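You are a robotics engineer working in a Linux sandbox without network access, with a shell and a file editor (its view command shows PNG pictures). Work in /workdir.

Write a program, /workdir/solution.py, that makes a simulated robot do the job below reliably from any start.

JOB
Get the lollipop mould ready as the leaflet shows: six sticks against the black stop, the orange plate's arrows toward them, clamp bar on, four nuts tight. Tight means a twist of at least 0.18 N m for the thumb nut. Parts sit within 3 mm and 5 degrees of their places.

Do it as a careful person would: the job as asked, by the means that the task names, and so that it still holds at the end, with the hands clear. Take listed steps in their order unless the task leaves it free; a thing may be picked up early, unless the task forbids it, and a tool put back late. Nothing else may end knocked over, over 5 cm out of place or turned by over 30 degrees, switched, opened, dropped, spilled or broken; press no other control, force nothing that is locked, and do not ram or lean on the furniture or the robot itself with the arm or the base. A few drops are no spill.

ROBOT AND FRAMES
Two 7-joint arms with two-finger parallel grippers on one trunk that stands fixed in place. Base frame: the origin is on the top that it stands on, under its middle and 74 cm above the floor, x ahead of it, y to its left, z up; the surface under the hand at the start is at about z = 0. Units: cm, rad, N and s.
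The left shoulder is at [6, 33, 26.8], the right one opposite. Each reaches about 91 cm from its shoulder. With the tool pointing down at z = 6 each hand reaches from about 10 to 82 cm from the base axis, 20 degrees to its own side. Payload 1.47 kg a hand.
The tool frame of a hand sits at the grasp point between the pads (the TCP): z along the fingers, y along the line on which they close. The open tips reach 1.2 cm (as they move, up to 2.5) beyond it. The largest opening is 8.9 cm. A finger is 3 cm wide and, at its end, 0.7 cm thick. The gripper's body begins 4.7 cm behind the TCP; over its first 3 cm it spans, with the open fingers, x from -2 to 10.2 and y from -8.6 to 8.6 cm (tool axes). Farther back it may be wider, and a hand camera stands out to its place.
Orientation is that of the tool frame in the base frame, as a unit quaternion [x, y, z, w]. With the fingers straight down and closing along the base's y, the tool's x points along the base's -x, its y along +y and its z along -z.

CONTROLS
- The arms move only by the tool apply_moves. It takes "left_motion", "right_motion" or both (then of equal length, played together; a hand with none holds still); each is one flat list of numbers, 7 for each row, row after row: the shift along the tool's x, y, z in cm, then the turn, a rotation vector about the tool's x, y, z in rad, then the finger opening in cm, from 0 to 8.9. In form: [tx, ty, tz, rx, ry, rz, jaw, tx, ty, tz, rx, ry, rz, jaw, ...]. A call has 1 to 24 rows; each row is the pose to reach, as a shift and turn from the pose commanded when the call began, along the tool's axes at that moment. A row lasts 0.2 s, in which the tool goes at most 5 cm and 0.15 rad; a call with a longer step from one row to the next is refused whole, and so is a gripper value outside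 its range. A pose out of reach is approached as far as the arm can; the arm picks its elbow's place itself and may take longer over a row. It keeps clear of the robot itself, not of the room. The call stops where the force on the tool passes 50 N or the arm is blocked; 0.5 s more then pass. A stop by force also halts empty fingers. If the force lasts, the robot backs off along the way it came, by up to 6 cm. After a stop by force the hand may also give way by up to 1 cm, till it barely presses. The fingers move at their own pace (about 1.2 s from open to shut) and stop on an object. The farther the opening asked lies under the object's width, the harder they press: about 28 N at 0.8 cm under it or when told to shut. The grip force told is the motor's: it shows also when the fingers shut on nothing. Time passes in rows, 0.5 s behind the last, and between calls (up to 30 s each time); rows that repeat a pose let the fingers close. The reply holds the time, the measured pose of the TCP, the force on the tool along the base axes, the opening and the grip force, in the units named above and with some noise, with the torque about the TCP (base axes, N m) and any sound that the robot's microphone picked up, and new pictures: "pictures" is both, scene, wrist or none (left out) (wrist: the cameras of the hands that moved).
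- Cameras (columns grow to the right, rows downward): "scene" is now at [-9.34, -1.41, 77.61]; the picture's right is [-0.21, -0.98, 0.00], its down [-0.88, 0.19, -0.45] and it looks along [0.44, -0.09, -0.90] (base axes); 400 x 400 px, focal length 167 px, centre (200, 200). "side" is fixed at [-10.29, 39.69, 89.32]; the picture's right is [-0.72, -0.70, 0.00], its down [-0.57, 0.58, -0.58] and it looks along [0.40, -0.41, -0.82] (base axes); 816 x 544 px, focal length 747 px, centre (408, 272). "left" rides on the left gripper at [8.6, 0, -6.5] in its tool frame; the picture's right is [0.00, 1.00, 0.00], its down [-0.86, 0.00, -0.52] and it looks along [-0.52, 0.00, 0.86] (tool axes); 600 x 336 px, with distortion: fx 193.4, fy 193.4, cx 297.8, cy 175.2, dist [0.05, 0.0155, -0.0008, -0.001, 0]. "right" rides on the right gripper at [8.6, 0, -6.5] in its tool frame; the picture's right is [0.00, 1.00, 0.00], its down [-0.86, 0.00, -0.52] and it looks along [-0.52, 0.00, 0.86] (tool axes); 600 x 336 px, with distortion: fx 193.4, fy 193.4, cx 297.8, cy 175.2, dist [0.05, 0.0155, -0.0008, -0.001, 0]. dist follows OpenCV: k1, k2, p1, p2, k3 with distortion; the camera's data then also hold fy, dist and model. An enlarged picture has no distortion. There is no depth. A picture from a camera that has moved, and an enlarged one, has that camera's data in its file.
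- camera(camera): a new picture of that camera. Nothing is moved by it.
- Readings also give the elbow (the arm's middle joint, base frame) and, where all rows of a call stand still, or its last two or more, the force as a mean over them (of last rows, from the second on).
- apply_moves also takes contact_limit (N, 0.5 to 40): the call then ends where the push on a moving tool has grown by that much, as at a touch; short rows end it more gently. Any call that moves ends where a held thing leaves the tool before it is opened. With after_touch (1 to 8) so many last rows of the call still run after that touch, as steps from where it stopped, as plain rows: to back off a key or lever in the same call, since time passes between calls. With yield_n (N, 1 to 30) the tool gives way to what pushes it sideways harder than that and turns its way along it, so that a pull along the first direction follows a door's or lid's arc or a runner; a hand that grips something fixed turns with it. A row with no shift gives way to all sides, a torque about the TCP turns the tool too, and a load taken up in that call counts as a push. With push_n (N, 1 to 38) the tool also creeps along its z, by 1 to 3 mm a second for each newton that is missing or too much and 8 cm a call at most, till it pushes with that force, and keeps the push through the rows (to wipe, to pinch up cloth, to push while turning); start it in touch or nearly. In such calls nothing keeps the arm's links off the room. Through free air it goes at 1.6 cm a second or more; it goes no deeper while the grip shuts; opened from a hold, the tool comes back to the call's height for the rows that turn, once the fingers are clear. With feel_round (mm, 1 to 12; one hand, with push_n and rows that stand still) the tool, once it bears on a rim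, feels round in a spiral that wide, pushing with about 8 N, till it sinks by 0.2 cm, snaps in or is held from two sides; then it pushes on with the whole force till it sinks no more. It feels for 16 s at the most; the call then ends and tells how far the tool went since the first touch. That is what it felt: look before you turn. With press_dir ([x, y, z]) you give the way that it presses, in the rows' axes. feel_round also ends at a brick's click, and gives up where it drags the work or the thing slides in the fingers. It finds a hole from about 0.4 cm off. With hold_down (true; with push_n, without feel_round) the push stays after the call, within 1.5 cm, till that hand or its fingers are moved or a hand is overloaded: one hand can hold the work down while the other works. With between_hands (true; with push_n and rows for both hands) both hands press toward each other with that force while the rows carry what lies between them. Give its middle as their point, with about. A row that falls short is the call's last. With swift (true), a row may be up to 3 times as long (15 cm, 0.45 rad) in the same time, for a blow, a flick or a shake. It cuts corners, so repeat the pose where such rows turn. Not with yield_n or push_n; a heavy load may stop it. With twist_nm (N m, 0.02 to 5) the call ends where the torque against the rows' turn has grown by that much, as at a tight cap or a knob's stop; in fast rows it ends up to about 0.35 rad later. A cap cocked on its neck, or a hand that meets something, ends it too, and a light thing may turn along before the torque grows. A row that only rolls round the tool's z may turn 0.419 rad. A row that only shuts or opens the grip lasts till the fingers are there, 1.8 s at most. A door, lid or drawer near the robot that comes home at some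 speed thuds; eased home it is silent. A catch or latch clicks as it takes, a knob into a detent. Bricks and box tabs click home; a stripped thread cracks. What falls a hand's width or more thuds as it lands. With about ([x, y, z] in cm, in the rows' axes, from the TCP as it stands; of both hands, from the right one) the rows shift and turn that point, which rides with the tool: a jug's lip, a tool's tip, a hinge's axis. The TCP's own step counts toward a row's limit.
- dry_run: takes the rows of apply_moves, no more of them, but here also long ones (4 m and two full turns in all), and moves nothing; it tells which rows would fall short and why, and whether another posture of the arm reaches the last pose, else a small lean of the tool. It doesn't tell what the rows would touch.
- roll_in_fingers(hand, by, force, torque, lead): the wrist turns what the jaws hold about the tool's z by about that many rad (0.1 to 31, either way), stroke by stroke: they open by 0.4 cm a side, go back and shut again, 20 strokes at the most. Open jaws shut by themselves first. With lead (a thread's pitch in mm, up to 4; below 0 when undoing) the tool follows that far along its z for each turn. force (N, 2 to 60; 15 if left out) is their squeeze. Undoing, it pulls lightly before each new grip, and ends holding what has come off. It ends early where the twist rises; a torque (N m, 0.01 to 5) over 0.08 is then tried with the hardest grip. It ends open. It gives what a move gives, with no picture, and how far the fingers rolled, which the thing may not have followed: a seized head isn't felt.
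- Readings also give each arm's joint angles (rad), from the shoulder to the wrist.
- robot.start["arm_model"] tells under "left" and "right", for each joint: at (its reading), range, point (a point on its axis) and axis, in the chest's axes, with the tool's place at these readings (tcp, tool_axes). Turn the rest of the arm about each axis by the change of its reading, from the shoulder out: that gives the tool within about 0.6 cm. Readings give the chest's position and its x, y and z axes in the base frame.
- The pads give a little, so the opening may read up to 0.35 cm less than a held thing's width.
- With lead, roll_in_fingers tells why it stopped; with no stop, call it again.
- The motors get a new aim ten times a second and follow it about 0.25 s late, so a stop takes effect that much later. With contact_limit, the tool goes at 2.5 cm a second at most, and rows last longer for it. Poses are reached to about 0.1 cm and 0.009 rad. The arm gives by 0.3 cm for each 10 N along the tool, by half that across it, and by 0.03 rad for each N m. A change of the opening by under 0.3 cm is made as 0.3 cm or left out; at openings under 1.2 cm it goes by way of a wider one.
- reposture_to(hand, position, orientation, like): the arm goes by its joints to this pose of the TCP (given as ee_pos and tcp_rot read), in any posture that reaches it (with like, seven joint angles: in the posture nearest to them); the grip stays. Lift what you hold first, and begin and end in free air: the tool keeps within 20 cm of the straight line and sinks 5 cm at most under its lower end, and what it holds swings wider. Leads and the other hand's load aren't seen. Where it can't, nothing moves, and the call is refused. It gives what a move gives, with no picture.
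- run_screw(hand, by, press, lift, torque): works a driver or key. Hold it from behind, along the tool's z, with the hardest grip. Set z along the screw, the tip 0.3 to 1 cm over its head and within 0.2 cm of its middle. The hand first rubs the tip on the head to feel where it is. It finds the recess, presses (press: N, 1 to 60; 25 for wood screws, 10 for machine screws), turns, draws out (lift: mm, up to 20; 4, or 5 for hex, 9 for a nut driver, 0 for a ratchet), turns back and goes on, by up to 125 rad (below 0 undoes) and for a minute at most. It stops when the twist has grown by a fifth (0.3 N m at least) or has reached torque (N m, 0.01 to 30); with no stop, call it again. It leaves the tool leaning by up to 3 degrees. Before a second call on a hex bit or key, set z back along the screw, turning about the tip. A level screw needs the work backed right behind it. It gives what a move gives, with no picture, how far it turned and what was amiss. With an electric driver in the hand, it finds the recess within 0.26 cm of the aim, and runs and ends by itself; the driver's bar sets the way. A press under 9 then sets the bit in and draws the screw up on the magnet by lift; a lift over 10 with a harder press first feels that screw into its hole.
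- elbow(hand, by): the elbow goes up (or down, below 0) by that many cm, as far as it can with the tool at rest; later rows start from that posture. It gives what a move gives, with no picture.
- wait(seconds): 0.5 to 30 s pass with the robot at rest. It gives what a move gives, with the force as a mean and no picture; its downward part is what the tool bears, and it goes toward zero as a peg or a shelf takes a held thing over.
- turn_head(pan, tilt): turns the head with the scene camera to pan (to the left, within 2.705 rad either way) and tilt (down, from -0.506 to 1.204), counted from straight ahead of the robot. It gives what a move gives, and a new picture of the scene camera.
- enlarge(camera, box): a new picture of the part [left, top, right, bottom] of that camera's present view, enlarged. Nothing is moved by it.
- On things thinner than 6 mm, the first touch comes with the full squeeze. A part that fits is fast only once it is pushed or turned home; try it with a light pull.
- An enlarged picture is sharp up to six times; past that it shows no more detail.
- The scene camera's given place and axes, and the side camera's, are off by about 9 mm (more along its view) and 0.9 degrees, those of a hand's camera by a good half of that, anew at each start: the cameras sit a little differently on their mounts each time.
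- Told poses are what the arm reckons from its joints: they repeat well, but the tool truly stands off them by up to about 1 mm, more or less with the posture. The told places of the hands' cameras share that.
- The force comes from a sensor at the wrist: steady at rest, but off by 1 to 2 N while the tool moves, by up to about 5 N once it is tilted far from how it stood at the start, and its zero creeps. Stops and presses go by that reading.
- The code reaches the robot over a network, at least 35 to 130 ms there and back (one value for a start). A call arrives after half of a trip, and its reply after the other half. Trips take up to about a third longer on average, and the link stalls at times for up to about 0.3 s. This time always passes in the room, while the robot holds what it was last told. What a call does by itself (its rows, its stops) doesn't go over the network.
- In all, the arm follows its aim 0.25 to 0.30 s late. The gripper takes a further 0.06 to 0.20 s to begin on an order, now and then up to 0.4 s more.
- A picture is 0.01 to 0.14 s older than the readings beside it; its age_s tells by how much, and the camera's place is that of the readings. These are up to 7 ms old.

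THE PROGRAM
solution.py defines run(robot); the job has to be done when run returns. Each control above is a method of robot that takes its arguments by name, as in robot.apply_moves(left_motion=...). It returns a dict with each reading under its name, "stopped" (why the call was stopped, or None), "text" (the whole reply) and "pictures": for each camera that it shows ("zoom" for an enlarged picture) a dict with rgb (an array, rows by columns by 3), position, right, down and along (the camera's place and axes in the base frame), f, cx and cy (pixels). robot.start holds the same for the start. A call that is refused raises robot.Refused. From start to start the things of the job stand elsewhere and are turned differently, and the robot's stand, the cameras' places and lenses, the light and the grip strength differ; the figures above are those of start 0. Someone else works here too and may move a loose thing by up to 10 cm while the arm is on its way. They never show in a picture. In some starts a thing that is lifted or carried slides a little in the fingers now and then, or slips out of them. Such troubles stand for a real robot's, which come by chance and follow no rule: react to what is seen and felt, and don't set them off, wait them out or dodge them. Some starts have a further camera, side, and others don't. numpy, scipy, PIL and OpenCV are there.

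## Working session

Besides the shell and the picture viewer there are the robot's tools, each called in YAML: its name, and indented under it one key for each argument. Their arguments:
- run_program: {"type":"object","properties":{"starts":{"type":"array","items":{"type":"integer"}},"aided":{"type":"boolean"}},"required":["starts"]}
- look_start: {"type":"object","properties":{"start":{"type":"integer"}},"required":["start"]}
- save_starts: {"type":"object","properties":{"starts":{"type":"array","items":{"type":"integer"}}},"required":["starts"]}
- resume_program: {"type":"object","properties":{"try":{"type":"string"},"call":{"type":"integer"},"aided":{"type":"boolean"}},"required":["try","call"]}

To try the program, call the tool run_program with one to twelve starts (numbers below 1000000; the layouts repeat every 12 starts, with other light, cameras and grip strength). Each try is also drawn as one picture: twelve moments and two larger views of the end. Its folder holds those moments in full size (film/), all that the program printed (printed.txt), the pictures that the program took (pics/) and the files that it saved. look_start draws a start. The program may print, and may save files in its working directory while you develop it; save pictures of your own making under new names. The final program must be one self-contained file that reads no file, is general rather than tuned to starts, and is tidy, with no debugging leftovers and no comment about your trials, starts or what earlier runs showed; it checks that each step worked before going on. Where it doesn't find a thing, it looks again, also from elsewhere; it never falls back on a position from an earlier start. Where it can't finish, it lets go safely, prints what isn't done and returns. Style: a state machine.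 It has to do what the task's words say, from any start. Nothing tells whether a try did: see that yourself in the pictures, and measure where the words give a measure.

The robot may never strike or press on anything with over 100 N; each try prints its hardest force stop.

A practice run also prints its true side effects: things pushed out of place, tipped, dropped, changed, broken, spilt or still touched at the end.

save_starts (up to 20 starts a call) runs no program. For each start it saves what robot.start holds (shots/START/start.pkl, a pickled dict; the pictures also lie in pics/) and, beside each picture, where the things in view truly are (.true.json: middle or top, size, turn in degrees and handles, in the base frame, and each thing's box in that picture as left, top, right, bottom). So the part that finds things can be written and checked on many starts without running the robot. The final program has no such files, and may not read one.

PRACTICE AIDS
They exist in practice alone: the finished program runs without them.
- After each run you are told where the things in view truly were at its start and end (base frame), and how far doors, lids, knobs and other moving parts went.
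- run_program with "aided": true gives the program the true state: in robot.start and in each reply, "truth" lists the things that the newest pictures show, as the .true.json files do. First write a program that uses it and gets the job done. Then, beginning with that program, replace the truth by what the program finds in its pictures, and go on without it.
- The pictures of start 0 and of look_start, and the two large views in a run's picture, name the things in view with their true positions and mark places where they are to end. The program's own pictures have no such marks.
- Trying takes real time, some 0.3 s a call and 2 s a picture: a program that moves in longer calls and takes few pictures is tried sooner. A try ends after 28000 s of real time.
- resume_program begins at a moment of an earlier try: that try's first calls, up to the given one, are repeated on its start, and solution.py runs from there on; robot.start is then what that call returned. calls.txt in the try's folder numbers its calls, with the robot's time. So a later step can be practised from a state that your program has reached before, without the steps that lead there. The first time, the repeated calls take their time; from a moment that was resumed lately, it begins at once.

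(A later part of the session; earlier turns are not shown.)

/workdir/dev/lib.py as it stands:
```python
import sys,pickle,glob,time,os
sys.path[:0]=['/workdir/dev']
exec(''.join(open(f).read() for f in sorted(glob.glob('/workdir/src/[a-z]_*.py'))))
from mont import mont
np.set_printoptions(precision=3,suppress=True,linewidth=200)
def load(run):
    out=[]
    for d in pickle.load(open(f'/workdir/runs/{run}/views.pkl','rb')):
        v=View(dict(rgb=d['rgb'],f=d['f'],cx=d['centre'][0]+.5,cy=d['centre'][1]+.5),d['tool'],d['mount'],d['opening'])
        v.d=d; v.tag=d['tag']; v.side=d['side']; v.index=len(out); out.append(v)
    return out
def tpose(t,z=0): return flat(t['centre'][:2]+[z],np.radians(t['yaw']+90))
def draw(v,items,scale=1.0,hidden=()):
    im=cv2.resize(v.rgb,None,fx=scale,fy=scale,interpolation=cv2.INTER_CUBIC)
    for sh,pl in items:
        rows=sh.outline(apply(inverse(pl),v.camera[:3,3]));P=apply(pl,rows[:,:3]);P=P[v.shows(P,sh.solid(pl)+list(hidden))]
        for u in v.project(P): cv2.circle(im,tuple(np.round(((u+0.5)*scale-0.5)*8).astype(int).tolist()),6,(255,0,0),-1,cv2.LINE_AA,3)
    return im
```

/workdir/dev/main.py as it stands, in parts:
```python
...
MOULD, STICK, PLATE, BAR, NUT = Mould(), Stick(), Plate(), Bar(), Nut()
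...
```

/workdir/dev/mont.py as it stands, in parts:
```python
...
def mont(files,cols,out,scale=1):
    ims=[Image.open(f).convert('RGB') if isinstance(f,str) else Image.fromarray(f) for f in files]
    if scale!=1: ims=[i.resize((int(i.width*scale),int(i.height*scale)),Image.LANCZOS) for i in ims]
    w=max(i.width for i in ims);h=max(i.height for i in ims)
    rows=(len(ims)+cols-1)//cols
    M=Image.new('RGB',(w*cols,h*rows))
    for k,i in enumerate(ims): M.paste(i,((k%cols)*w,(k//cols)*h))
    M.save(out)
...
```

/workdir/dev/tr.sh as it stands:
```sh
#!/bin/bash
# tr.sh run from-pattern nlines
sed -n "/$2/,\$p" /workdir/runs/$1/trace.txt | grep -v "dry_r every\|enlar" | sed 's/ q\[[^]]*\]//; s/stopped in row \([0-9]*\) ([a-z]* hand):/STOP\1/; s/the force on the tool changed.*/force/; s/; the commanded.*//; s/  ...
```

```bash
cd /workdir; for s in 24 27 28 34; do echo == $s; grep -A3 "stick .:measure_grip" runs/016_start$s/trace.txt | grep "fit\|part in" | sed 's/.*sup/sup/; s/ y90.*true/ true/; s/\[[-0-9., ]*\] y.* d / d /' | paste - - | cut -c1-170; done
```

```text
== 24
sup 0.66  d [1.1, 0.0, 0.0, -0.0, 0.0, -3.1]	   # part in tool [-0.22, -0.0, 1.94] true ([-0.31, 0.14, 1.87], -91.0)
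sup 0.90  d [1.8, -0.0, 0.0, 0.0, -0.0, -2.6]	   # part in tool [-0.24, -0.0, 1.89] true ([-0.33, 0.17, 1.83], -92.0)
sup 0.76  d [2.1, -0.0, -0.0, 0.0, -0.0, -1.7]	   # part in tool [-0.25, -0.0, 1.99] true ([-0.27, 0.16, 1.85], -91.0)
sup 0.88  d [2.7, -0.0, -0.0, 0.0, 0.0, -1.7]	   # part in tool [-0.17, -0.0, 1.93] true ([-0.28, 0.13, 1.94], -91.0)
sup 0.44  d [-0.6, 0.0, 0.0, 0.0, -0.0, -0.7]	   # part in tool [0.03, -0.0, 1.91] true ([0.07, -0.08, 1.86], -91.0)
sup 0.29  d [0.0, -0.0, -0.0, 0.0, 0.0, -3.3]	   # part in tool [0.14, -0.0, 1.97] true ([1.36, -0.01, 2.0], -91.0)
== 27
sup 0.58  d [0.4, 0.0, 0.0, -0.0, -0.0, -5.4]	   # part in tool [-0.13, -0.0, 1.98] true ([-0.21, 0.07, 1.85], -79.0)
sup 0.76  d [0.9, -0.0, -0.0, 0.0, 0.0, -5.4]	   # part in tool [-0.12, 0.0, 1.94] true ([-0.15, 0.11, 1.89], -79.0)
sup 0.62  d [1.5, -0.0, -0.0, 0.0, 0.0, -4.6]	   # part in tool [-0.15, -0.0, 1.91] true ([-0.16, 0.09, 1.95], -79.0)
sup 0.74  d [0.7, -0.0, -0.0, 0.0, 0.0, -3.6]	   # part in tool [-0.15, -0.0, 2.0] true ([-0.17, 0.08, 1.96], -79.0)
sup 0.70  d [0.7, -0.0, -0.0, 0.0, -0.0, -3.1]	   # part in tool [-0.19, -0.0, 2.01] true ([-0.23, 0.09, 2.02], -79.0)
sup 0.60  d [0.7, 0.0, 0.0, -0.0, 0.0, -5.2]	   # part in tool [-0.06, -0.0, 2.01] true ([-0.13, 0.05, 1.99], -79.0)
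== 28
sup 0.50  d [0.2, -0.0, 0.0, 0.0, -0.0, -2.4]	   # part in tool [0.3, 0.0, 1.92] true ([0.29, 0.03, 1.84], -82.0)
== 34
sup 0.72  d [-0.2, -0.0, -0.0, 0.0, -0.0, 0.2]	   # part in tool [0.07, -0.01, 1.84] true ([0.11, -0.33, 1.83], -103.0)
sup 0.52  d [-0.6, -0.0, -0.0, 0.0, 0.0, 1.6]	   # part in tool [-0.03, 0.0, 1.81] true ([-0.01, -0.06, 1.73], 77.0)
sup 0.34  d [1.9, 0.0, 0.0, -0.0, 0.0, 1.1]	   # part in tool [-0.02, -0.0, 1.95] true ([0.03, -0.37, 1.89], -103.0)
sup 0.72  d [-0.3, -0.0, -0.0, 0.0, -0.0, 1.5]	   # part in tool [0.06, 0.0, 1.9] true ([0.15, -0.0, 1.85], 77.0)
sup 0.61  d [0.1, -0.0, -0.0, 0.0, -0.0, 1.6]	   # part in tool [-0.13, 0.0, 2.33] true ([-0.11, 0.04, 2.32], 77.0)
sup 0.48  d [-0.3, 0.0, -0.0, 0.0, -0.0, 1.8]	   # part in tool [-0.14, 0.0, 2.32] true ([0.68, -0.02, 2.54], 77.0)
```

```bash
cd /workdir; dev/tr.sh 016_start28 'make_room\|roomier' 62 170
```

```text
== stick 1:roomier_place t=19 call=11
12 21.7 repos L0 [19.6,-13.53,20.31] y-2.4 l0.40 w8.88 g0.0 F[0.2,0.2,-0.1] T[-0.04,0.03,0.02] 
   # room [18.33, -13.42, 0.0] y-2.2 -3.6578005033490832 -> [20.83, -11.92, 0.0] y11.5 p0.000 r0.000 1.539693827699125
== stick 1:calibrate t=23 call=14
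16 24.3 L1 [18.95,-13.49,16.56] y-2.1 l0.31 w8.88 g0.0 F[-0.1,0.2,0.2] T[-0.03,-0.02,0.02] 
   # fit mould [3] sup 0.85 [18.37, -13.29, 0.02] y-2.2 p0.006 r-0.004 d [0.3, 1.3, 0.2, 5.7, 4.0, 0.1]
20 28.0 L8 [17.24,-16.67,12.61] y49.5 l0.00 w8.88 g0.0 F[0.0,0.2,0.0] T[-0.02,0.01,0.0] 
   # fit mould [4] sup 0.93 [18.67, -13.76, -0.11] y-2.2 p0.002 r0.000 d [2.4, -3.4, -1.1, 1.9, -0.5, 0.2]
24 31.8 L7 [19.6,-8.45,12.49] y101.2 l0.00 w8.88 g0.0 F[-0.1,0.3,0.2] T[-0.04,-0.01,0.0] 
   # fit mould [5] sup 0.93 [18.91, -13.32, -0.01] y-2.2 p0.002 r-0.000 d [-0.1, 0.4, -0.1, 1.5, 0.4, -0.3]
28 35.5 L8 [18.36,-13.1,12.61] y158.5 l0.25 w8.88 g0.1 F[0.1,-0.3,-0.1] T[0.03,0.01,0.01] 
   # fit mould [6] sup 0.92 [18.89, -13.35, -0.04] y-2.1 p0.003 r-0.001 d [-0.1, -0.1, -0.1, 2.1, 1.1, 0.5]
   # mount [0.09 0.47 0.16] [-1.46 -4.99 -1.54] [18.9, -13.35, -0.01] y-2.2 p0.001 r-0.000
31 38.1 L1 [18.4,-13.1,12.78] y158.4 l0.25 w6.81 g0.1 F[0.1,-0.2,0.0] T[0.03,0.01,0.01] 
33 40.9 L10 [22.75,-13.51,11.53] y87.9 l0.00 w6.81 g0.1 F[0.0,0.1,0.2] T[-0.02,0.01,0.0] 
== stick 1:track_mould t=41 call=33
   # fit mould [7] sup 0.92 [18.9, -13.36, -0.02] y-2.2 p0.001 r-0.001 d [0.0, -0.1, -0.0, 0.5, 0.6, 0.2]
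36 43.4 L3 [22.88,-13.51,5.54] y87.6 l-0.01 w6.81 g0.1 F[0.1,-0.3,0.5] T[0.04,0.01,0.0] 
37 45.4 L7 [22.81,-13.52,3.46] y87.6 l-0.01 w6.81 g0.1 F[0.1,0.1,0.2] T[-0.02,0.01,0.0] 
38 46.9 L1 [22.95,-13.52,3.52] y87.7 l-0.00 w5.59 g25.0 F[2.1,0.2,0.8] T[-0.06,-0.48,0.18] 
39 50.1 L13 [24.16,-11.52,3.67] y99.7 l0.00 w5.68 g26.5 F[-4.6,-2.9,2.8] T[-0.33,0.36,-0.75] 
40 51.8 L1 [24.21,-11.52,3.65] y99.7 l0.00 w6.81 g0.0 F[0.0,0.2,0.2] T[-0.03,0.01,0.0] 
41 53.0 L3 [24.65,-11.06,11.93] y101.6 l0.00 w6.81 g0.1 F[0.0,0.3,0.1] T[-0.03,0.0,0.0] 
== stick 1:track_mould t=53 call=41
   # fit mould [8] sup 0.89 [20.2, -12.32, -0.0] y8.1 p0.000 r-0.001 d [-1.3, -1.1, -1.7, 0.3, 0.5, -26.7]
   # fit mould [8] sup 0.89 [20.2, -12.32, -0.01] y8.1 p0.000 r-0.001 d [-1.3, -1.1, -1.8, 0.4, 0.5, -26.9]
== stick 1:find t=54 call=43
== stick 1:survey t=54 call=43
44 55.6 L1 [24.67,-11.1,12.07] y101.5 l0.00 w8.88 g0.0 F[-0.2,0.1,0.2] T[-0.01,-0.03,0.0] 
45 58.9 repos L0 [30.01,14.01,26.95] y17.4 l0.40 w8.88 g0.1 F[0.1,0.3,-0.1] T[-0.04,0.02,0.01] 
49 61.3 L2 [23.93,8.03,26.99] y17.1 l0.40 w8.88 g0.1 F[-0.7,0.5,-0.2] T[-0.08,-0.08,0.05] 
   # found ['[34.12, 21.9, 1.87] y-78.9', '[36.15, 11.25, 1.98] y-79.0 p0.000 r-0.000', '[35.51, 14.8, 1.88] y-78.9 p-0.000 r0.000', '[36.92, 7.7, 1.84] y-78.9 p0.000 r-0
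== stick 1:approach t=62 call=51
52 66.4 L1 [23.96,8.04,27.01] y17.1 l0.40 w2.0 g0.0 F[-0.2,0.4,0.1] T[-0.06,-0.04,0.03] 
53 70.4 repos L0 [34.12,21.86,12.01] y-169.0 l-0.00 w2.0 g0.1 F[0.2,-0.1,0.2] T[0.02,0.02,0.0] 
56 72.8 L2 [35.1,16.92,11.96] y-169.1 l-0.00 w2.0 g0.1 F[0.1,0.3,0.3] T[-0.04,0.02,0.0] 
   # fit stick [11, 12] sup 0.97 [34.13, 21.79, 1.93] y101.0 d [-1.0, 0.2, 0.5, -0.0, -0.0, -1.4]
   # fit stick [11, 12] sup 0.98 [34.14, 21.79, 1.95] y100.9 p-0.010 r0.000 d [-1.1, 0.1, 0.8, -10.2, -0.0, -3.2]
   # true ([-0.03, -0.17, -0.03], -79.0)
== stick 1:pick t=74 call=58
59 75.5 L3 [34.11,21.91,5.28] y-169.0 l-0.00 w2.0 g0.1 F[0.1,-0.2,0.3] T[0.02,0.02,0.01] 
60 77.2 L5 [34.18,21.84,3.87] y-169.1 l-0.00 w2.0 g0.0 F[0.1,0.1,0.2] T[-0.01,0.02,0.0] 
61 78.6 L1 [34.18,21.84,3.85] y-169.1 l-0.00 w0.48 g26.2 F[0.0,0.1,0.2] T[-0.01,0.0,0.0] 
62 80.0 L4 [34.19,21.84,5.39] y-169.1 l-0.00 w0.48 g26.0 F[0.1,-0.1,0.0] T[0.02,0.01,-0.01] 
63 80.9 L1 [34.11,21.88,8.57] y-169.1 l-0.00 w0.48 g26.0 F[0.1,-0.2,0.1] T[0.03,0.03,0.0] 
== stick 1:carry t=81 call=63
65 84.5 L14 [20.96,-22.33,8.55] y-171.6 l0.00 w0.48 g26.4 F[0.5,0.3,-0.1] T[-0.04,0.06,0.0] 
== stick 1:measure_grip t=84 call=65
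   # fit stick [13] sup 0.50 [20.91, -22.32, 6.63] y98.2 p-0.004 r0.002 d [0.2, -0.0, 0.0, 0.0, -0.0, -2.4]
   # part in tool [0.3, 0.0, 1.92] y90.1 p0.000 r0.001 true ([0.29, 0.03, 1.84], -82.0)
== stick 1:track_mould t=86 call=67
   # fit mould [14] sup 0.88 [20.18, -12.35, -0.01] y8.1 p0.002 r-0.000 d [-0.3, -0.2, -0.0, 1.6, 0.3, -1.1]
   # fit mould [14] sup 0.88 [20.18, -12.35, -0.01] y8.1 p0.002 r-0.000 d [-0.3, -0.2, -0.0, 1.6, 0.3, -1.1]
   # grip [0.3, 0.0, 1.92] true ([0.29, 0.03, 1.84], -82.0)
== stick 1:lower t=86 call=68
69 87.0 L2 [20.76,-22.42,5.28] y-171.7 l0.00 w0.48 g26.0 F[0.1,0.1,0.3] T[-0.01,0.02,0.0] 
70 88.7 L9 [20.75,-22.39,4.65] y-171.7 l0.00 w0.48 g26.2 F[0.0,-0.1,0.8] T[0.01,0.02,0.0] STOP5 force
71 89.5 L1 [20.74,-22.4,4.75] y-171.7 l0.00 w0.48 g26.1 F[0.0,0.1,0.1] T[-0.02,0.0,0.0] 
72 92.6 L14 [20.26,-22.46,4.72] y-171.7 l0.00 w0.48 g26.2 F[1.0,0.4,0.3] T[-0.01,-0.01,-0.01] STOP12 force
73 93.9 L1 [20.26,-22.46,4.72] y-171.7 l0.00 w1.4 g0.0 F[0.3,0.1,0.3] T[-0.03,-0.01,0.0] 
74 94.9 L2 [20.23,-22.41,11.93] y-171.7 l0.00 w1.4 g0.0 F[0.4,0.4,0.4] T[-0.04,0.06,0.0] 
== stick 1:inspect t=95 call=74
```

```bash
cd /workdir; dev/tr.sh 016_start24 'stick 6:approach' 62 150; dev/tr.sh 016_start34 'stick 6:approach' 34 150
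```

```text
== stick 6:approach t=196 call=173
174 196.9 L1 [18.01,2.56,12.01] y-1.3 l0.00 w2.01 g0.2 F[-0.4,-0.4,0.1] T[0.07,-0.05,0.02] 
175 198.8 repos L0 [34.94,9.91,11.99] y10.0 l0.00 w2.01 g0.1 F[-0.5,-0.5,0.3] T[0.09,-0.06,0.02] 
178 201.7 L2 [34.19,14.93,11.98] y10.0 l0.00 w2.01 g0.0 F[-0.4,-0.4,0.2] T[0.08,-0.05,0.01] 
   # fit stick [38, 39] sup 0.73 [36.07, 10.47, 2.0] y-80.1 d [-2.7, 10.9, 1.3, -0.0, -0.0, -3.6]
   # fit stick [38, 39] sup 0.73 [36.1, 10.47, 2.0] y-80.1 p-0.002 r0.000 d [-2.7, 11.1, 1.2, -2.0, -0.0, -3.9]
   # true ([0.06, -1.2, -0.1], -80.0)
== stick 6:pick t=203 call=180
181 204.0 L3 [36.21,10.52,5.34] y9.9 l0.00 w2.01 g0.1 F[-0.8,-0.4,0.0] T[0.08,-0.09,0.01] 
182 205.6 L5 [36.2,10.55,3.97] y10.0 l0.00 w2.01 g0.0 F[-0.3,-0.5,0.1] T[0.07,-0.04,0.02] 
183 207.0 L1 [36.2,10.55,3.97] y10.0 l0.00 w0.49 g22.0 F[-0.4,-0.6,0.4] T[0.06,-0.06,0.03] 
184 208.4 L4 [36.26,10.54,5.45] y10.0 l0.00 w0.49 g21.8 F[-0.4,-0.1,0.1] T[0.03,-0.06,0.01] 
185 209.2 L1 [36.16,10.55,8.61] y9.9 l0.00 w0.49 g22.6 F[-0.4,-0.5,0.1] T[0.08,-0.04,0.01] 
== stick 6:carry t=209 call=185
187 210.8 L5 [18.2,1.66,8.61] y-1.4 l0.00 w0.49 g21.9 F[-0.3,-0.6,0.1] T[0.11,-0.05,0.01] 
== stick 6:measure_grip t=211 call=187
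   # fit stick [40] sup 0.29 [18.06, 1.67, 6.64] y-91.6 p-0.000 r-0.006 d [0.0, -0.0, -0.0, 0.0, 0.0, -3.3]
   # part in tool [0.14, -0.0, 1.97] y90.0 true ([1.36, -0.01, 2.0], -91.0)
== stick 6:track_mould t=212 call=189
   # fit assembly [41] sup 0.80 [18.58, -8.46, 0.02] y-1.5 p0.001 r-0.000 d [-0.2, -0.3, -0.0, 0.7, 0.5, -0.4]
   # fit assembly [41] sup 0.80 [18.58, -8.46, 0.02] y-1.5 p0.001 r-0.000 d [-0.2, -0.3, -0.0, 0.7, 0.5, -0.4]
   # grip [0.14, -0.0, 1.97] true ([1.36, -0.01, 2.0], -91.0)
== stick 6:lower t=212 call=190
191 213.4 L2 [18.4,1.59,5.21] y-1.4 l0.00 w0.49 g22.1 F[-0.5,-0.6,0.1] T[0.1,-0.07,0.01] 
192 214.9 L8 [18.4,1.5,4.73] y-1.3 l0.00 w0.49 g22.1 F[-0.3,-0.5,0.4] T[0.08,-0.04,0.02] STOP5 force
193 215.7 L1 [18.41,1.52,4.83] y-1.3 l0.00 w0.49 g22.6 F[-0.4,-0.3,0.3] T[0.06,-0.05,0.01] 
194 219.1 L14 [17.65,1.54,4.8] y-1.4 l0.00 w0.49 g22.4 F[-0.2,-0.3,0.0] T[0.06,-0.02,0.01] 
195 220.2 L1 [17.66,1.54,4.79] y-1.4 l0.00 w1.39 g0.2 F[-0.2,-0.3,0.0] T[0.05,-0.03,0.01] 
196 221.2 L2 [17.59,1.55,12.07] y-1.4 l-0.00 w1.39 g0.0 F[-0.2,-0.3,0.2] T[0.05,-0.02,0.0] 
== stick 6:inspect t=221 call=196
== stick 6:check_place t=221 call=196
199 223.3 L2 [17.7,6.61,11.97] y-1.4 l0.00 w1.39 g0.0 F[-0.4,-0.6,0.1] T[0.1,-0.05,0.01] 
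   # fit stick [42, 43] sup 0.55 [17.95, 1.57, 2.53] y-90.3 d [-0.1, -0.0, 5.3, -0.0, 0.0, 21.9]
   # fit stick [42, 43] sup 0.56 [19.05, 1.52, 2.34] y-91.0 p-0.056 r-0.000 d [0.1, 10.9, 3.4, -55.8, -0.0, 8.7]
   # TROUBLE check_place it does not sit right
   # TROUBLE inspect it does not sit right
== stick 6:recover t=224 call=201
== stick 6:find t=224 call=201
== stick 6:approach t=224 call=201
202 225.5 L1 [17.71,6.56,11.98] y-1.3 l0.00 w2.01 g0.0 F[-0.1,-0.5,0.1] T[0.09,-0.01,0.02] 
204 228.6 L12 [17.9,4.05,11.98] y89.0 l-0.00 w2.01 g0.1 F[-0.2,-0.4,0.2] T[0.07,-0.02,0.01] 
205 231.5 L12 [17.97,1.54,12.03] y179.5 l0.00 w2.01 g0.2 F[-0.3,-0.2,0.4] T[0.05,-0.03,0.01] 
208 234.4 L2 [17.89,-3.36,11.93] y179.4 l0.00 w2.01 g0.1 F[-0.2,-0.3,0.3] T[0.06,-0.04,0.02] 
   # fit stick [44, 45] sup 0.63 [16.52, 1.68, 2.81] y88.3 d [0.9, 14.3, 2.9, 0.0, 0.0, -25.4]
   # fit stick [44, 45] sup 0.87 [16.44, 1.68, 2.48] y88.2 p0.081 r-0.001 d [1.0, 15.1, -0.5, 81.5, -0.0, -26.0]
   # true ([-0.19, 0.13, -0.09], -90.0)
== stick 6:pick t=235 call=210
211 236.8 L3 [16.63,1.76,5.76] y178.2 l-0.08 w2.01 g0.2 F[-0.2,-0.5,0.2] T[0.08,-0.03,0.01] 
212 238.5 L5 [16.64,1.77,4.77] y178.2 l-0.08 w1.95 g0.0 F[-0.4,0.2,1.5] T[0.08,-0.05,0.0] STOP5 force
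213 239.3 L1 [16.63,1.73,4.86] y178.2 l-0.07 w2.01 g0.0 F[-0.2,-0.2,0.2] T[0.04,-0.02,0.01] 
214 240.7 L1 [16.71,1.65,5.06] y178.3 l-0.08 w0.0 g19.8 F[0.1,0.9,6.4] T[0.05,0.06,-0.01] 
   # TROUBLE pick the fingers did not get hold of it
== stick 6:recover t=241 call=214
215 243.1 L1 [16.72,1.64,5.09] y178.2 l-0.08 w1.39 g0.1 F[-0.1,-0.3,0.4] T[0.06,-0.01,0.0] 
216 244.0 L2 [16.63,1.71,12.01] y178.2 l-0.07 w1.39 g0.1 F[-0.3,-0.4,0.5] T[0.08,-0.04,-0.01] 
== stick 6:find t=244 call=216
== stick 6:survey t=244 call=216
217 246.0 L1 [16.64,1.7,11.99] y178.2 l-0.07 w8.88 g0.0 F[-0.3,-0.4,0.2] T[0.06,-0.03,-0.01] 
218 250.3 repos L0 [30.04,14.05,27.01] y17.2 l0.40 w8.88 g0.1 F[-0.2,-0.4,0.3] T[0.09,-0.04,-0.02] 
222 252.5 L2 [23.89,7.91,27.02] y17.3 l0.40 w8.88 g0.1 F[-0.2,0.0,0.5] T[0.03,-0.03,0.0] 
   # found ['[16.26, 1.78, 2.26] y86.2']
== stick 6:approach t=254 call=224
== stick 6:approach t=234 call=200
201 235.1 L1 [23.43,26.35,11.95] y-13.1 l0.30 w2.01 g0.0 F[0.1,0.0,-0.2] T[-0.01,0.03,0.01] 
202 238.4 repos L0 [33.8,37.66,12.01] y175.9 l0.30 w2.01 g0.0 F[0.0,-0.1,-0.2] T[0.0,-0.01,0.0] 
205 240.6 L2 [34.15,42.66,12.05] y175.8 l0.30 w2.01 g0.2 F[0.1,0.0,0.0] T[-0.01,0.01,0.0] 
   # fit stick [43, 44] sup 0.74 [33.55, 36.84, 1.93] y85.6 d [-7.9, 7.8, -0.6, -0.0, 0.0, -2.5]
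   # fit stick [43, 44] sup 0.70 [33.16, 36.87, 1.93] y85.6 d [-7.9, 11.7, -0.6, -0.4, -0.0, -2.5]
   # true ([0.32, -0.83, -0.03], -94.0)
== stick 6:pick t=242 call=207
208 244.9 L3 [33.03,36.82,5.61] y175.5 l0.30 w2.01 g0.0 F[0.3,0.0,-0.1] T[-0.01,0.03,0.0] 
209 246.5 L5 [33.01,36.91,4.19] y175.5 l0.30 w2.01 g0.0 F[0.2,0.0,-0.1] T[-0.01,0.02,0.02] 
210 248.0 L1 [33.0,36.9,4.19] y175.5 l0.30 w0.47 g26.6 F[0.3,-0.1,0.0] T[0.01,0.03,0.03] 
211 249.4 L4 [32.94,36.86,5.62] y175.5 l0.30 w0.47 g26.0 F[0.1,0.1,-0.2] T[-0.02,-0.01,0.0] 
212 250.2 L1 [33.03,36.94,8.57] y175.5 l0.30 w0.47 g26.2 F[0.2,0.0,-0.1] T[-0.02,0.01,0.0] 
== stick 6:carry t=250 call=212
214 253.6 L13 [28.61,29.63,8.51] y77.5 l0.30 w0.47 g25.7 F[0.2,0.1,-0.1] T[-0.03,0.03,0.0] 
215 256.6 L12 [23.12,25.37,8.55] y-13.5 l0.30 w0.47 g26.4 F[0.3,0.2,0.0] T[-0.05,0.04,0.01] 
== stick 6:measure_grip t=257 call=215
   # fit stick [45] sup 0.48 [22.59, 25.53, 6.29] y-103.4 p0.002 r-0.003 d [-0.3, 0.0, -0.0, 0.0, -0.0, 1.8]
   # part in tool [-0.14, 0.0, 2.32] y90.0 p-0.296 r-0.000 true ([0.68, -0.02, 2.54], 77.0)
== stick 6:track_mould t=258 call=217
   # fit assembly [46] sup 0.76 [21.28, 15.56, -0.06] y-13.1 p0.000 r0.002 d [0.3, 0.3, -0.6, 0.4, -2.5, 0.4]
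   # fit assembly [46] sup 0.77 [21.27, 15.56, -0.06] y-13.0 p0.001 r0.003 d [0.3, 0.4, -0.6, 0.7, -2.5, 1.0]
   # grip [-0.14, 0.0, 2.32] true ([0.68, -0.02, 2.54], 77.0)
== stick 6:lower t=258 call=218
219 259.2 L2 [23.48,25.31,5.51] y-13.3 l0.30 w0.47 g26.4 F[0.2,0.1,0.0] T[-0.04,0.03,0.01] 
220 261.3 L8 [23.51,25.36,4.44] y-13.4 l0.30 w0.47 g26.7 F[0.5,0.4,1.0] T[-0.01,0.08,-0.01] STOP8 force
221 262.1 L1 [23.48,25.36,4.54] y-13.3 l0.30 w0.47 g26.3 F[0.2,0.0,-0.1] T[-0.03,0.03,0.01] 
222 265.6 L14 [22.72,25.53,4.53] y-13.3 l0.30 w0.47 g25.8 F[0.4,0.0,0.3] T[-0.03,0.04,0.02] STOP14 force
223 266.7 L1 [22.72,25.54,4.53] y-13.3 l0.30 w1.4 g0.1 F[0.3,0.2,0.0] T[-0.05,0.03,0.02] 
224 267.7 L2 [22.68,25.51,12.01] y-13.2 l0.29 w1.4 g0.1 F[0.0,0.1,-0.2] T[-0.03,0.0,0.0] 
== stick 6:inspect t=268 call=224
== stick 6:check_place t=268 call=224
227 269.9 L2 [23.81,30.38,11.94] y-13.2 l0.30 w1.4 g0.1 F[0.2,0.2,0.0] T[-0.04,0.01,0.01] 
   # fit stick [47, 48] sup 0.48 [22.95, 25.46, 2.22] y-102.4 d [-0.3, 2.9, 2.2, -0.0, 0.0, 11.0]
```

```bash
cd /workdir/dev; cat > x1.py <<'E'
from lib import *
ims=[]
for run,idx in (('016_start24',(38,39,40)),('016_start34',(43,44,45))):
    V=load(run)
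    print([(v.index,round(v.mount[1,3],2)) for v in V if v.tag.endswith('track_mould')])
    for i in idx:
        v=V[i]; f=v.d['fits'][0]; ims.append(draw(v,[(STICK,f['place'])]))
        print(v.rgb.shape)
mont(ims,'m1.png',3) if False else cv2.imwrite('m1.png',np.vstack([np.hstack([cv2.resize(i,(640,360)) for i in ims[k:k+3]]) for k in (0,3)])[...,::-1])
E
python3 x1.py; cat mont.py
```

```text
[(11, np.float64(0.3)), (17, np.float64(0.3)), (23, np.float64(0.3)), (29, np.float64(0.3)), (35, np.float64(0.3)), (41, np.float64(0.3))]
(332, 600, 3)
(332, 600, 3)
(332, 600, 3)
[(7, np.float64(-0.99)), (8, np.float64(-0.99)), (16, np.float64(-0.81)), (22, np.float64(-0.79)), (28, np.float64(-0.79)), (34, np.float64(-0.8)), (40, np.float64(-0.81)), (46, np.float64(-0.81)), (58, np.float64(0.25)), (68, np.float64(0.25)), (74, np.float64(0.24)), (80, np.float64(0.25))]
(332, 600, 3)
(332, 600, 3)
(332, 600, 3)
import sys
from PIL import Image
import numpy as np
def mont(files,cols,out,scale=1):
    ims=[Image.open(f).convert('RGB') if isinstance(f,str) else Image.fromarray(f) for f in files]
    if scale!=1: ims=[i.resize((int(i.width*scale),int(i.height*scale)),Image.LANCZOS) for i in ims]
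    w=max(i.width for i in ims);h=max(i.height for i in ims)
    rows=(len(ims)+cols-1)//cols
    M=Image.new('RGB',(w*cols,h*rows))
    for k,i in enumerate(ims): M.paste(i,((k%cols)*w,(k//cols)*h))
    M.save(out)
if __name__=='__main__':
    mont(sys.argv[3:],int(sys.argv[2]),sys.argv[1])
```

View /workdir/dev/m1.png

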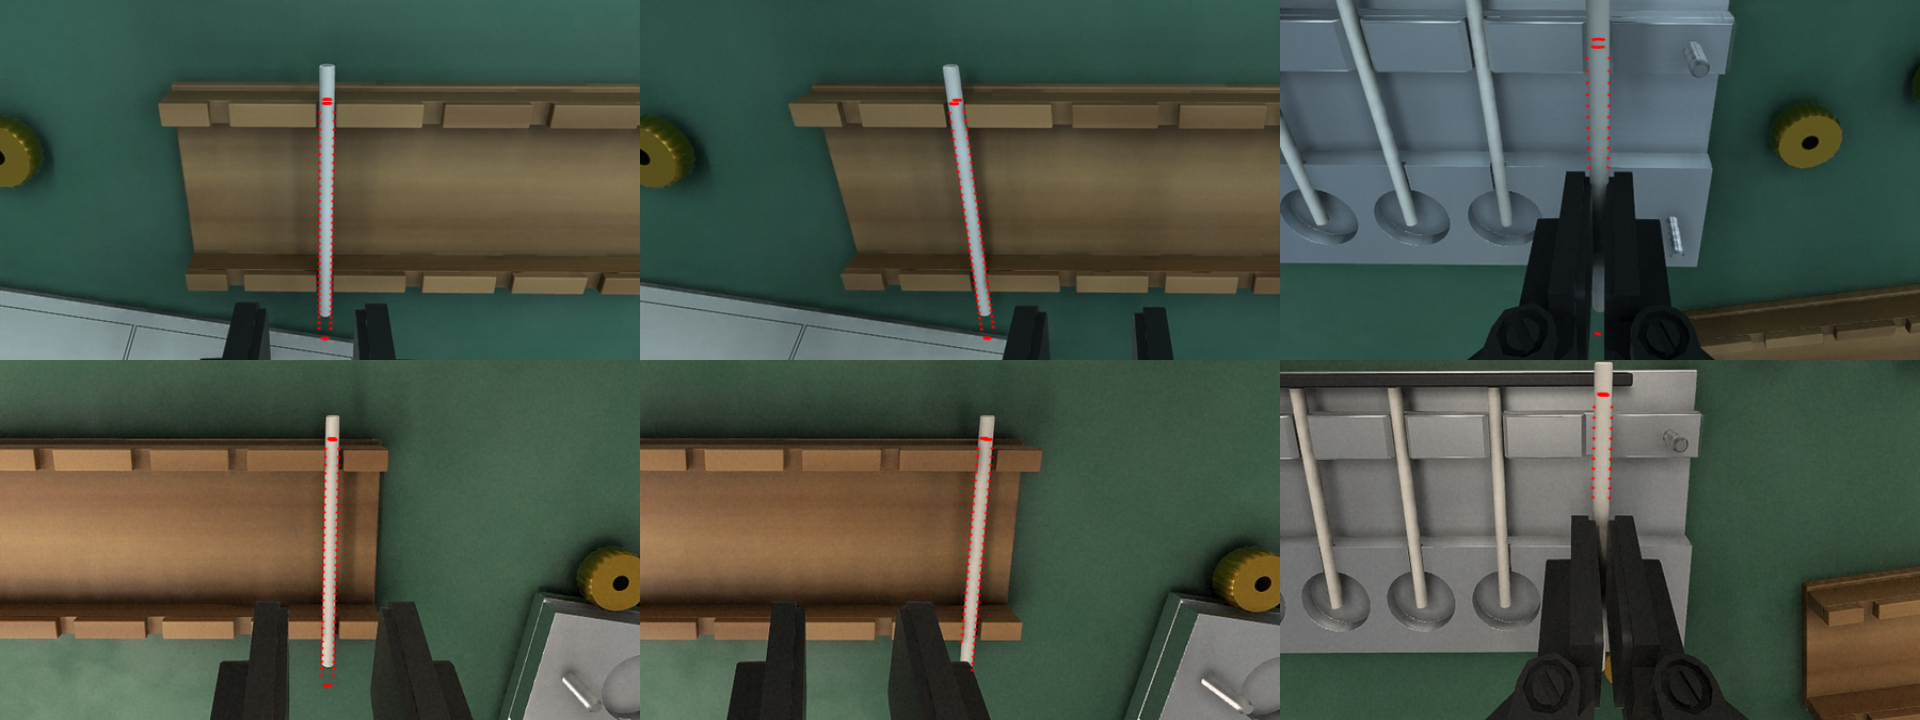

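```bash
cd /workdir; dev/tr.sh 016_start34 'stick 6:check_place' 8 150;  dev/tr.sh 016_start27 'nut 3:find' 60 170
```

```text
== stick 6:check_place t=268 call=224
227 269.9 L2 [23.81,30.38,11.94] y-13.2 l0.30 w1.4 g0.1 F[0.2,0.2,0.0] T[-0.04,0.01,0.01] 
   # fit stick [47, 48] sup 0.48 [22.95, 25.46, 2.22] y-102.4 d [-0.3, 2.9, 2.2, -0.0, 0.0, 11.0]
   # fit stick [47, 48] sup 0.91 [22.72, 25.61, 0.42] y-103.5 p-0.095 r0.000 d [-1.2, 0.4, -15.8, -95.6, 0.0, -7.3]
   # true ([0.02, -1.39, 0.4], 75.0)
== stick 6:next_step t=271 call=229
== orange plate:find t=271 call=229
230 276.1 repos L0 [37.97,65.21,16.15] y-162.7 l0.06 w1.4 g0.2 F[0.2,0.2,-0.2] T[-0.04,0.02,0.0] 
== nut 3:find t=679 call=503
== nut 3:approach t=679 call=503
504 680.6 L1 [19.39,-19.22,11.89] y141.6 l-0.01 w3.8 g0.1 F[0.3,-0.2,0.3] T[0.04,0.05,-0.01] 
505 682.4 repos L0 [6.17,11.61,11.98] y105.1 l-0.30 w3.8 g0.0 F[0.5,0.1,0.1] T[0.01,0.06,0.03] 
508 684.6 L2 [11.05,12.94,11.98] y105.2 l-0.30 w3.8 g0.0 F[0.4,0.1,0.3] T[0.0,0.03,0.03] 
   # fit nut [91, 92] sup 0.89 [6.12, 11.83, 0.03] y15.0 d [0.0, -0.0, -0.2, -0.0, 0.0, 0.0]
   # fit nut [91, 92] sup 0.86 [6.12, 11.81, 0.04] y15.0 p-0.006 r-0.006 d [-0.1, -0.1, -0.2, -5.8, 6.5, 0.0]
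   # true ([-0.13, 0.01, 0.05], -51.0)
== nut 3:pick t=686 call=510
511 687.0 L3 [6.22,11.57,4.93] y105.0 l-0.30 w3.8 g0.1 F[0.3,0.4,0.3] T[-0.04,0.01,0.03] 
512 689.1 L7 [6.23,11.59,3.08] y105.0 l-0.30 w3.8 g0.0 F[0.2,0.1,0.4] T[-0.01,0.01,0.02] 
513 690.3 L1 [6.23,11.59,3.08] y105.0 l-0.30 w1.6 g0.0 F[0.3,0.1,0.4] T[0.0,0.02,0.02] 
   # TROUBLE pick the fingers did not get hold of it
== nut 3:recover t=690 call=513
514 691.5 L1 [6.23,11.59,3.08] y105.0 l-0.30 w3.4 g0.0 F[0.2,0.1,0.4] T[-0.01,0.02,0.02] 
515 692.7 L3 [6.23,11.53,12.0] y105.1 l-0.30 w3.4 g0.0 F[0.5,0.0,0.2] T[0.02,0.04,0.03] 
== nut 3:find t=693 call=515
== nut 3:survey t=693 call=515
516 694.4 L1 [6.22,11.52,11.99] y105.0 l-0.30 w8.84 g0.0 F[0.5,0.1,0.1] T[0.01,0.04,0.03] 
517 698.0 repos L0 [30.04,14.02,26.98] y17.4 l0.40 w8.84 g0.1 F[0.3,-0.2,0.6] T[0.04,-0.03,-0.04] 
521 700.3 L2 [23.88,8.02,27.01] y16.8 l0.39 w8.84 g0.1 F[0.4,-0.3,0.7] T[0.06,-0.01,-0.05] 
524 703.5 repos L0 [29.95,42.09,27.02] y28.6 l0.40 w8.84 g0.2 F[0.3,0.1,0.7] T[0.03,-0.02,-0.04] 
528 705.8 L2 [24.01,35.93,26.98] y28.7 l0.40 w8.84 g0.0 F[0.4,-0.3,0.6] T[0.06,0.02,-0.06] 
531 709.8 repos L0 [24.05,-3.82,26.97] y0.1 l0.40 w8.84 g0.1 F[0.4,-0.1,0.6] T[0.02,-0.02,-0.03] 
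535 712.1 L2 [18.03,-10.12,27.05] y0.0 l0.40 w8.84 g0.1 F[0.2,-0.1,0.4] T[0.04,-0.04,-0.04] 
538 717.0 repos L0 [31.98,24.01,27.04] y86.1 l0.40 w8.84 g0.0 F[0.1,-0.2,0.3] T[0.03,0.03,-0.03] 
542 719.4 L2 [25.96,17.98,26.95] y85.7 l0.40 w8.84 g0.0 F[0.7,0.1,0.7] T[0.0,0.09,-0.07] 
   # found ['[22.95, 28.14, -0.09] y-90.0', '[0.6, 10.93, 0.16] y-90.0 p-0.000 r0.000', '[18.26, 2.9, -0.61] y-90.5 p-0.081 r0.195']
== nut 3:approach t=720 call=544
545 722.8 L1 [26.0,18.01,26.96] y85.6 l0.40 w3.8 g0.1 F[0.1,-0.2,0.4] T[0.03,0.03,-0.02] 
546 726.0 repos L0 [18.51,3.39,12.03] y149.6 l0.03 w3.8 g0.2 F[0.2,-0.4,0.4] T[0.06,0.03,-0.02] 
549 728.4 L2 [16.04,-0.8,13.07] y149.6 l0.03 w3.8 g0.0 F[0.1,-0.1,0.3] T[0.02,0.01,-0.02] 
   # fit nut [101, 102] sup 0.20 [18.84, 1.74, -0.83] y60.2 p-0.028 r-0.209 d [-6.5, -10.7, -4.0, -0.0, -0.0, 0.0]
   # fit nut [101, 102] sup 0.17 [18.9, 1.59, -0.38] y59.3 p0.031 r-0.277 d [-8.4, -12.1, 0.1, 60.3, 70.1, -0.0]
   # TROUBLE approach it is not where it was seen
== nut 3:recover t=730 call=551
== nut 3:find t=730 call=551
== nut 3:survey t=730 call=551
552 731.3 L1 [16.06,-0.77,13.07] y149.6 l0.03 w8.88 g0.0 F[0.2,-0.1,0.4] T[0.02,0.02,-0.02] 
553 735.3 repos L0 [30.04,13.99,26.98] y17.1 l0.40 w8.88 g0.1 F[0.3,-0.3,0.5] T[0.05,-0.02,-0.04] 
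557 737.6 L2 [23.92,8.01,27.02] y17.1 l0.40 w8.88 g0.1 F[0.3,-0.3,0.6] T[0.04,-0.01,-0.05] 
560 741.0 repos L0 [30.02,42.0,27.02] y28.5 l0.40 w8.88 g0.1 F[0.1,-0.1,0.9] T[0.04,-0.05,-0.04] 
564 743.3 L2 [23.99,35.96,26.98] y28.9 l0.39 w8.88 g0.1 F[-0.1,-0.2,0.4] T[0.04,-0.06,-0.04] 
567 746.6 repos L0 [23.96,-4.03,27.01] y-0.1 l0.40 w8.88 g0.0 F[0.2,-0.1,0.2] T[0.03,-0.01,-0.03] 
571 749.7 L2 [18.16,-9.92,27.04] y0.1 l0.40 w8.88 g0.0 F[0.4,-0.2,0.5] T[0.04,-0.02,-0.02] 
574 754.6 repos L0 [32.0,24.03,27.0] y85.8 l0.40 w8.88 g0.1 F[-0.1,-0.2,0.5] T[0.04,0.0,-0.02] 
578 757.1 L2 [26.0,17.91,26.97] y85.9 l0.40 w8.88 g0.1 F[0.1,0.0,0.5] T[0.01,0.03,-0.03] 
   # found ['[22.95, 28.12, -0.05] y-90.0', '[0.63, 10.92, 0.19] y-90.0 p-0.000 r0.000', '[18.25, 2.78, -0.73] y-90.5 p-0.061 r0.265']
== nut 3:approach t=758 call=580
581 760.6 L1 [26.05,17.93,26.98] y86.1 l0.40 w3.8 g0.1 F[0.1,0.0,0.5] T[0.02,0.02,-0.03] 
582 763.7 repos L0 [18.42,3.47,11.98] y165.0 l0.01 w3.8 g0.1 F[0.2,-0.1,0.5] T[0.01,0.03,-0.03] 
585 765.9 L2 [17.16,-1.19,13.37] y164.9 l0.01 w3.8 g0.1 F[0.1,0.0,0.6] T[-0.01,0.02,-0.03] 
   # fit nut [111, 112] sup 0.20 [18.64, 1.18, -0.74] y75.1 p-0.009 r-0.272 d [-13.9, -7.9, -4.1, -0.0, 0.0, 0.0]
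   # fit nut [111, 112] sup 0.21 [18.01, 0.99, -0.77] y77.2 p-0.163 r-0.186 d [-17.1, -2.2, -5.3, -159.0, -88.9, 0.0]
   # TROUBLE approach it is not where it was seen
== nut 3:give_up t=767 call=587
== nut 3:finish t=767 call=587
588 768.7 repos L0 [38.46,29.56,24.84] y172.3 l-0.01 w3.8 g0.0 F[0.2,0.1,0.0] T[0.0,0.02,0.01] 
589 772.1 repos L0 [38.0,65.21,16.2] y-162.7 l0.06 w3.8 g0.0 F[0.3,0.1,0.1] T[-0.02,0.05,0.0] 
```

```bash
cd /workdir; dev/tr.sh 016_start27 'plate:lower' 7 170; dev/tr.sh 016_start27 'bar:lower' 9 170; dev/tr.sh 016_start34 'plate:lower' 7 170; dev/tr.sh 016_start27 'nut 1:lower' 8 170;  dev/tr.sh 016_start27 'nut 2:lower' 8 170; grep -B7 "nut .:inspect" runs/016_start27/trace.txt | sed 's/ q\[[^]]*\]//; s/; the comm.*//' | cut -c1-190
```

```text
== orange plate:lower t=324 call=275
276 326.3 R3 [21.41,-8.95,6.96] y100.7 l0.00 w5.6 g24.5 F[-0.4,0.3,-1.1] T[-0.06,-0.06,0.02] 
277 329.8 R14 [21.47,-8.89,4.52] y100.7 l0.00 w5.6 g24.8 F[-0.8,-0.1,0.7] T[0.04,0.02,0.07] STOP14 force
278 330.8 R1 [21.47,-8.89,4.52] y100.7 l0.00 w6.48 g0.1 F[-0.3,0.2,-0.1] T[-0.05,-0.04,0.02] 
279 331.8 R2 [21.42,-8.93,12.03] y100.7 l0.00 w6.48 g0.1 F[-0.5,0.1,0.1] T[-0.03,-0.06,0.01] 
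== orange plate:inspect t=332 call=279
== orange plate:check_place t=332 call=279
== clamp bar:lower t=371 call=310
311 372.5 R2 [13.05,-6.0,7.15] y-79.1 l0.00 w1.8 g22.5 F[-0.4,0.2,-1.2] T[-0.01,-0.06,0.01] 
312 374.5 R13 [12.99,-6.02,6.26] y-79.1 l0.00 w1.8 g22.2 F[-1.0,0.1,-1.1] T[-0.01,-0.06,0.04] STOP7 force
313 378.1 R15 [12.97,-6.03,4.97] y-79.1 l-0.00 w1.8 g21.7 F[-1.1,-0.2,0.5] T[0.0,0.0,0.09] 
314 379.1 R1 [13.07,-6.08,4.83] y-79.1 l0.00 w2.36 g0.0 F[-0.4,0.3,0.1] T[-0.06,-0.05,0.01] 
315 380.1 R2 [13.07,-6.07,11.9] y-79.1 l0.00 w2.36 g0.0 F[-0.5,0.0,-0.3] T[-0.01,-0.09,0.01] 
== clamp bar:inspect t=380 call=315
== clamp bar:check_place t=380 call=315
318 382.3 R2 [17.93,-5.01,11.88] y-79.1 l0.00 w2.36 g0.1 F[-0.5,0.2,0.4] T[-0.04,-0.07,0.01] 
== orange plate:lower t=326 call=270
271 328.1 R3 [24.98,15.06,7.4] y76.9 l0.30 w5.61 g25.0 F[0.2,0.1,-1.5] T[-0.02,0.03,-0.01] 
272 329.9 R14 [25.03,14.99,6.55] y76.9 l0.30 w5.61 g24.3 F[1.0,-0.8,-1.2] T[0.0,0.03,-0.03] STOP6 force
273 333.6 R15 [25.06,14.98,4.98] y76.9 l0.30 w5.61 g24.7 F[2.4,-2.0,-0.6] T[-0.15,-0.03,0.04] 
274 334.8 R1 [24.99,15.02,4.91] y76.9 l0.30 w6.48 g0.0 F[0.3,0.2,-0.3] T[-0.04,0.05,-0.01] 
275 335.9 R2 [25.0,15.05,12.03] y77.0 l0.30 w6.48 g0.0 F[0.2,0.0,0.0] T[-0.01,0.04,0.0] 
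== orange plate:inspect t=336 call=275
== nut 1:lower t=424 call=355
356 425.2 L2 [19.05,4.09,7.4] y116.2 l0.00 w2.56 g26.1 F[0.2,0.0,-0.4] T[0.01,0.03,0.0] 
357 427.7 L11 [19.01,4.05,6.63] y116.2 l0.00 w2.56 g25.5 F[-0.4,-0.1,0.3] T[0.01,0.04,0.0] STOP9 force
358 431.3 L15 [18.97,4.07,6.39] y116.1 l-0.00 w2.52 g24.6 F[-4.3,2.3,6.6] T[0.05,0.11,-0.02] 
359 432.7 L1 [18.97,4.08,6.39] y116.1 l-0.00 w3.44 g0.1 F[0.1,0.0,0.2] T[0.01,0.02,-0.01] 
360 433.7 L2 [19.06,4.03,11.92] y116.1 l0.00 w3.44 g0.0 F[-0.1,-0.1,0.5] T[0.02,-0.02,-0.01] 
== nut 1:screw t=434 call=360
== nut 1:choose_sweep t=434 call=360
== nut 2:lower t=553 call=431
432 554.1 L2 [16.38,-23.17,7.34] y115.5 l0.00 w2.6 g24.3 F[0.4,0.0,-0.1] T[-0.01,0.05,-0.01] 
433 556.7 L11 [16.39,-23.25,6.31] y115.6 l0.00 w2.56 g23.6 F[0.1,-2.7,-1.0] T[-0.02,0.08,0.02] STOP10 force
434 557.9 L1 [16.41,-23.2,6.34] y115.6 l0.00 w3.44 g0.0 F[0.3,0.1,0.4] T[-0.02,0.02,0.0] 
435 558.9 L2 [16.47,-23.19,12.06] y115.6 l0.00 w3.44 g0.1 F[0.3,-0.2,0.1] T[0.02,0.03,0.0] 
== nut 2:screw t=559 call=435
== nut 2:choose_sweep t=559 call=435
   # sweep left [-2.97  3.32]
402 515.5 apply L1 [18.96,4.1,5.77] y-69.5 l0.00 w2.56 g25.0 F[-2.2,-0.6,0.8] T[-0.02,0.08,-0.03] 
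403 518.4 apply L13 [18.98,4.15,5.7] y79.9 l0.00 w2.52 g23.9 F[-0.6,0.0,0.6] T[0.03,0.07,-0.08] stopped in row 12 (left hand): the torque grew by the amount asked
404 521.5 apply L11 [18.99,4.13,5.68] y67.0 l0.00 w2.52 g24.4 F[0.4,-0.2,0.2] T[-0.01,0.06,-0.14] stopped in row 6 (left hand): the torque grew by the amount asked
405 525.9 apply L11 [18.98,4.11,5.63] y38.5 l0.00 w2.56 g24.9 F[1.3,-1.2,0.1] T[-0.01,0.1,0.01] 
406 527.3 apply L10 [19.01,4.12,5.65] y31.3 l0.00 w2.52 g24.0 F[0.4,0.4,0.1] T[0.01,0.04,-0.13] stopped in row 4 (left hand): the torque grew by the amount asked
407 529.3 apply L1 [19.04,4.15,5.53] y31.8 l0.00 w3.52 g0.1 F[0.4,0.0,0.2] T[-0.01,0.05,0.0] 
408 530.3 apply L2 [19.03,4.19,11.88] y31.8 l0.00 w3.52 g0.0 F[0.3,0.2,0.3] T[-0.02,0.04,0.0] 
== nut 1:inspect t=530 call=408
--
492 660.2 apply L1 [16.34,-23.23,5.77] y-79.3 l0.00 w2.6 g23.7 F[-0.2,-0.1,0.3] T[-0.01,0.03,0.01] 
493 661.8 apply L9 [16.3,-23.12,5.68] y-152.8 l-0.00 w2.52 g22.5 F[0.6,1.0,0.2] T[-0.08,0.05,-0.04] stopped in row 5 (left hand): the torque grew by the amount asked
494 666.0 apply L11 [16.27,-23.12,5.67] y179.3 l-0.00 w2.52 g27.2 F[1.2,1.6,0.3] T[-0.02,0.0,-0.13] stopped in row 11 (left hand): the torque grew by the amount asked
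495 670.8 apply L11 [16.28,-23.08,5.62] y151.0 l-0.00 w2.56 g27.8 F[0.5,-0.8,0.2] T[-0.01,0.03,0.02] 
496 672.4 apply L11 [16.32,-23.1,5.63] y141.6 l-0.01 w2.52 g27.3 F[0.3,0.8,0.2] T[0.05,0.04,-0.08] stopped in row 5 (left hand): the torque grew by the amount asked
497 674.4 apply L1 [16.32,-23.12,5.49] y141.7 l-0.01 w3.52 g0.0 F[0.2,0.0,0.3] T[0.0,0.02,0.0] 
498 675.6 apply L2 [16.29,-23.15,11.92] y141.6 l-0.01 w3.52 g0.1 F[0.2,0.0,0.2] T[0.0,0.03,0.0] 
== nut 2:inspect t=676 call=498
```

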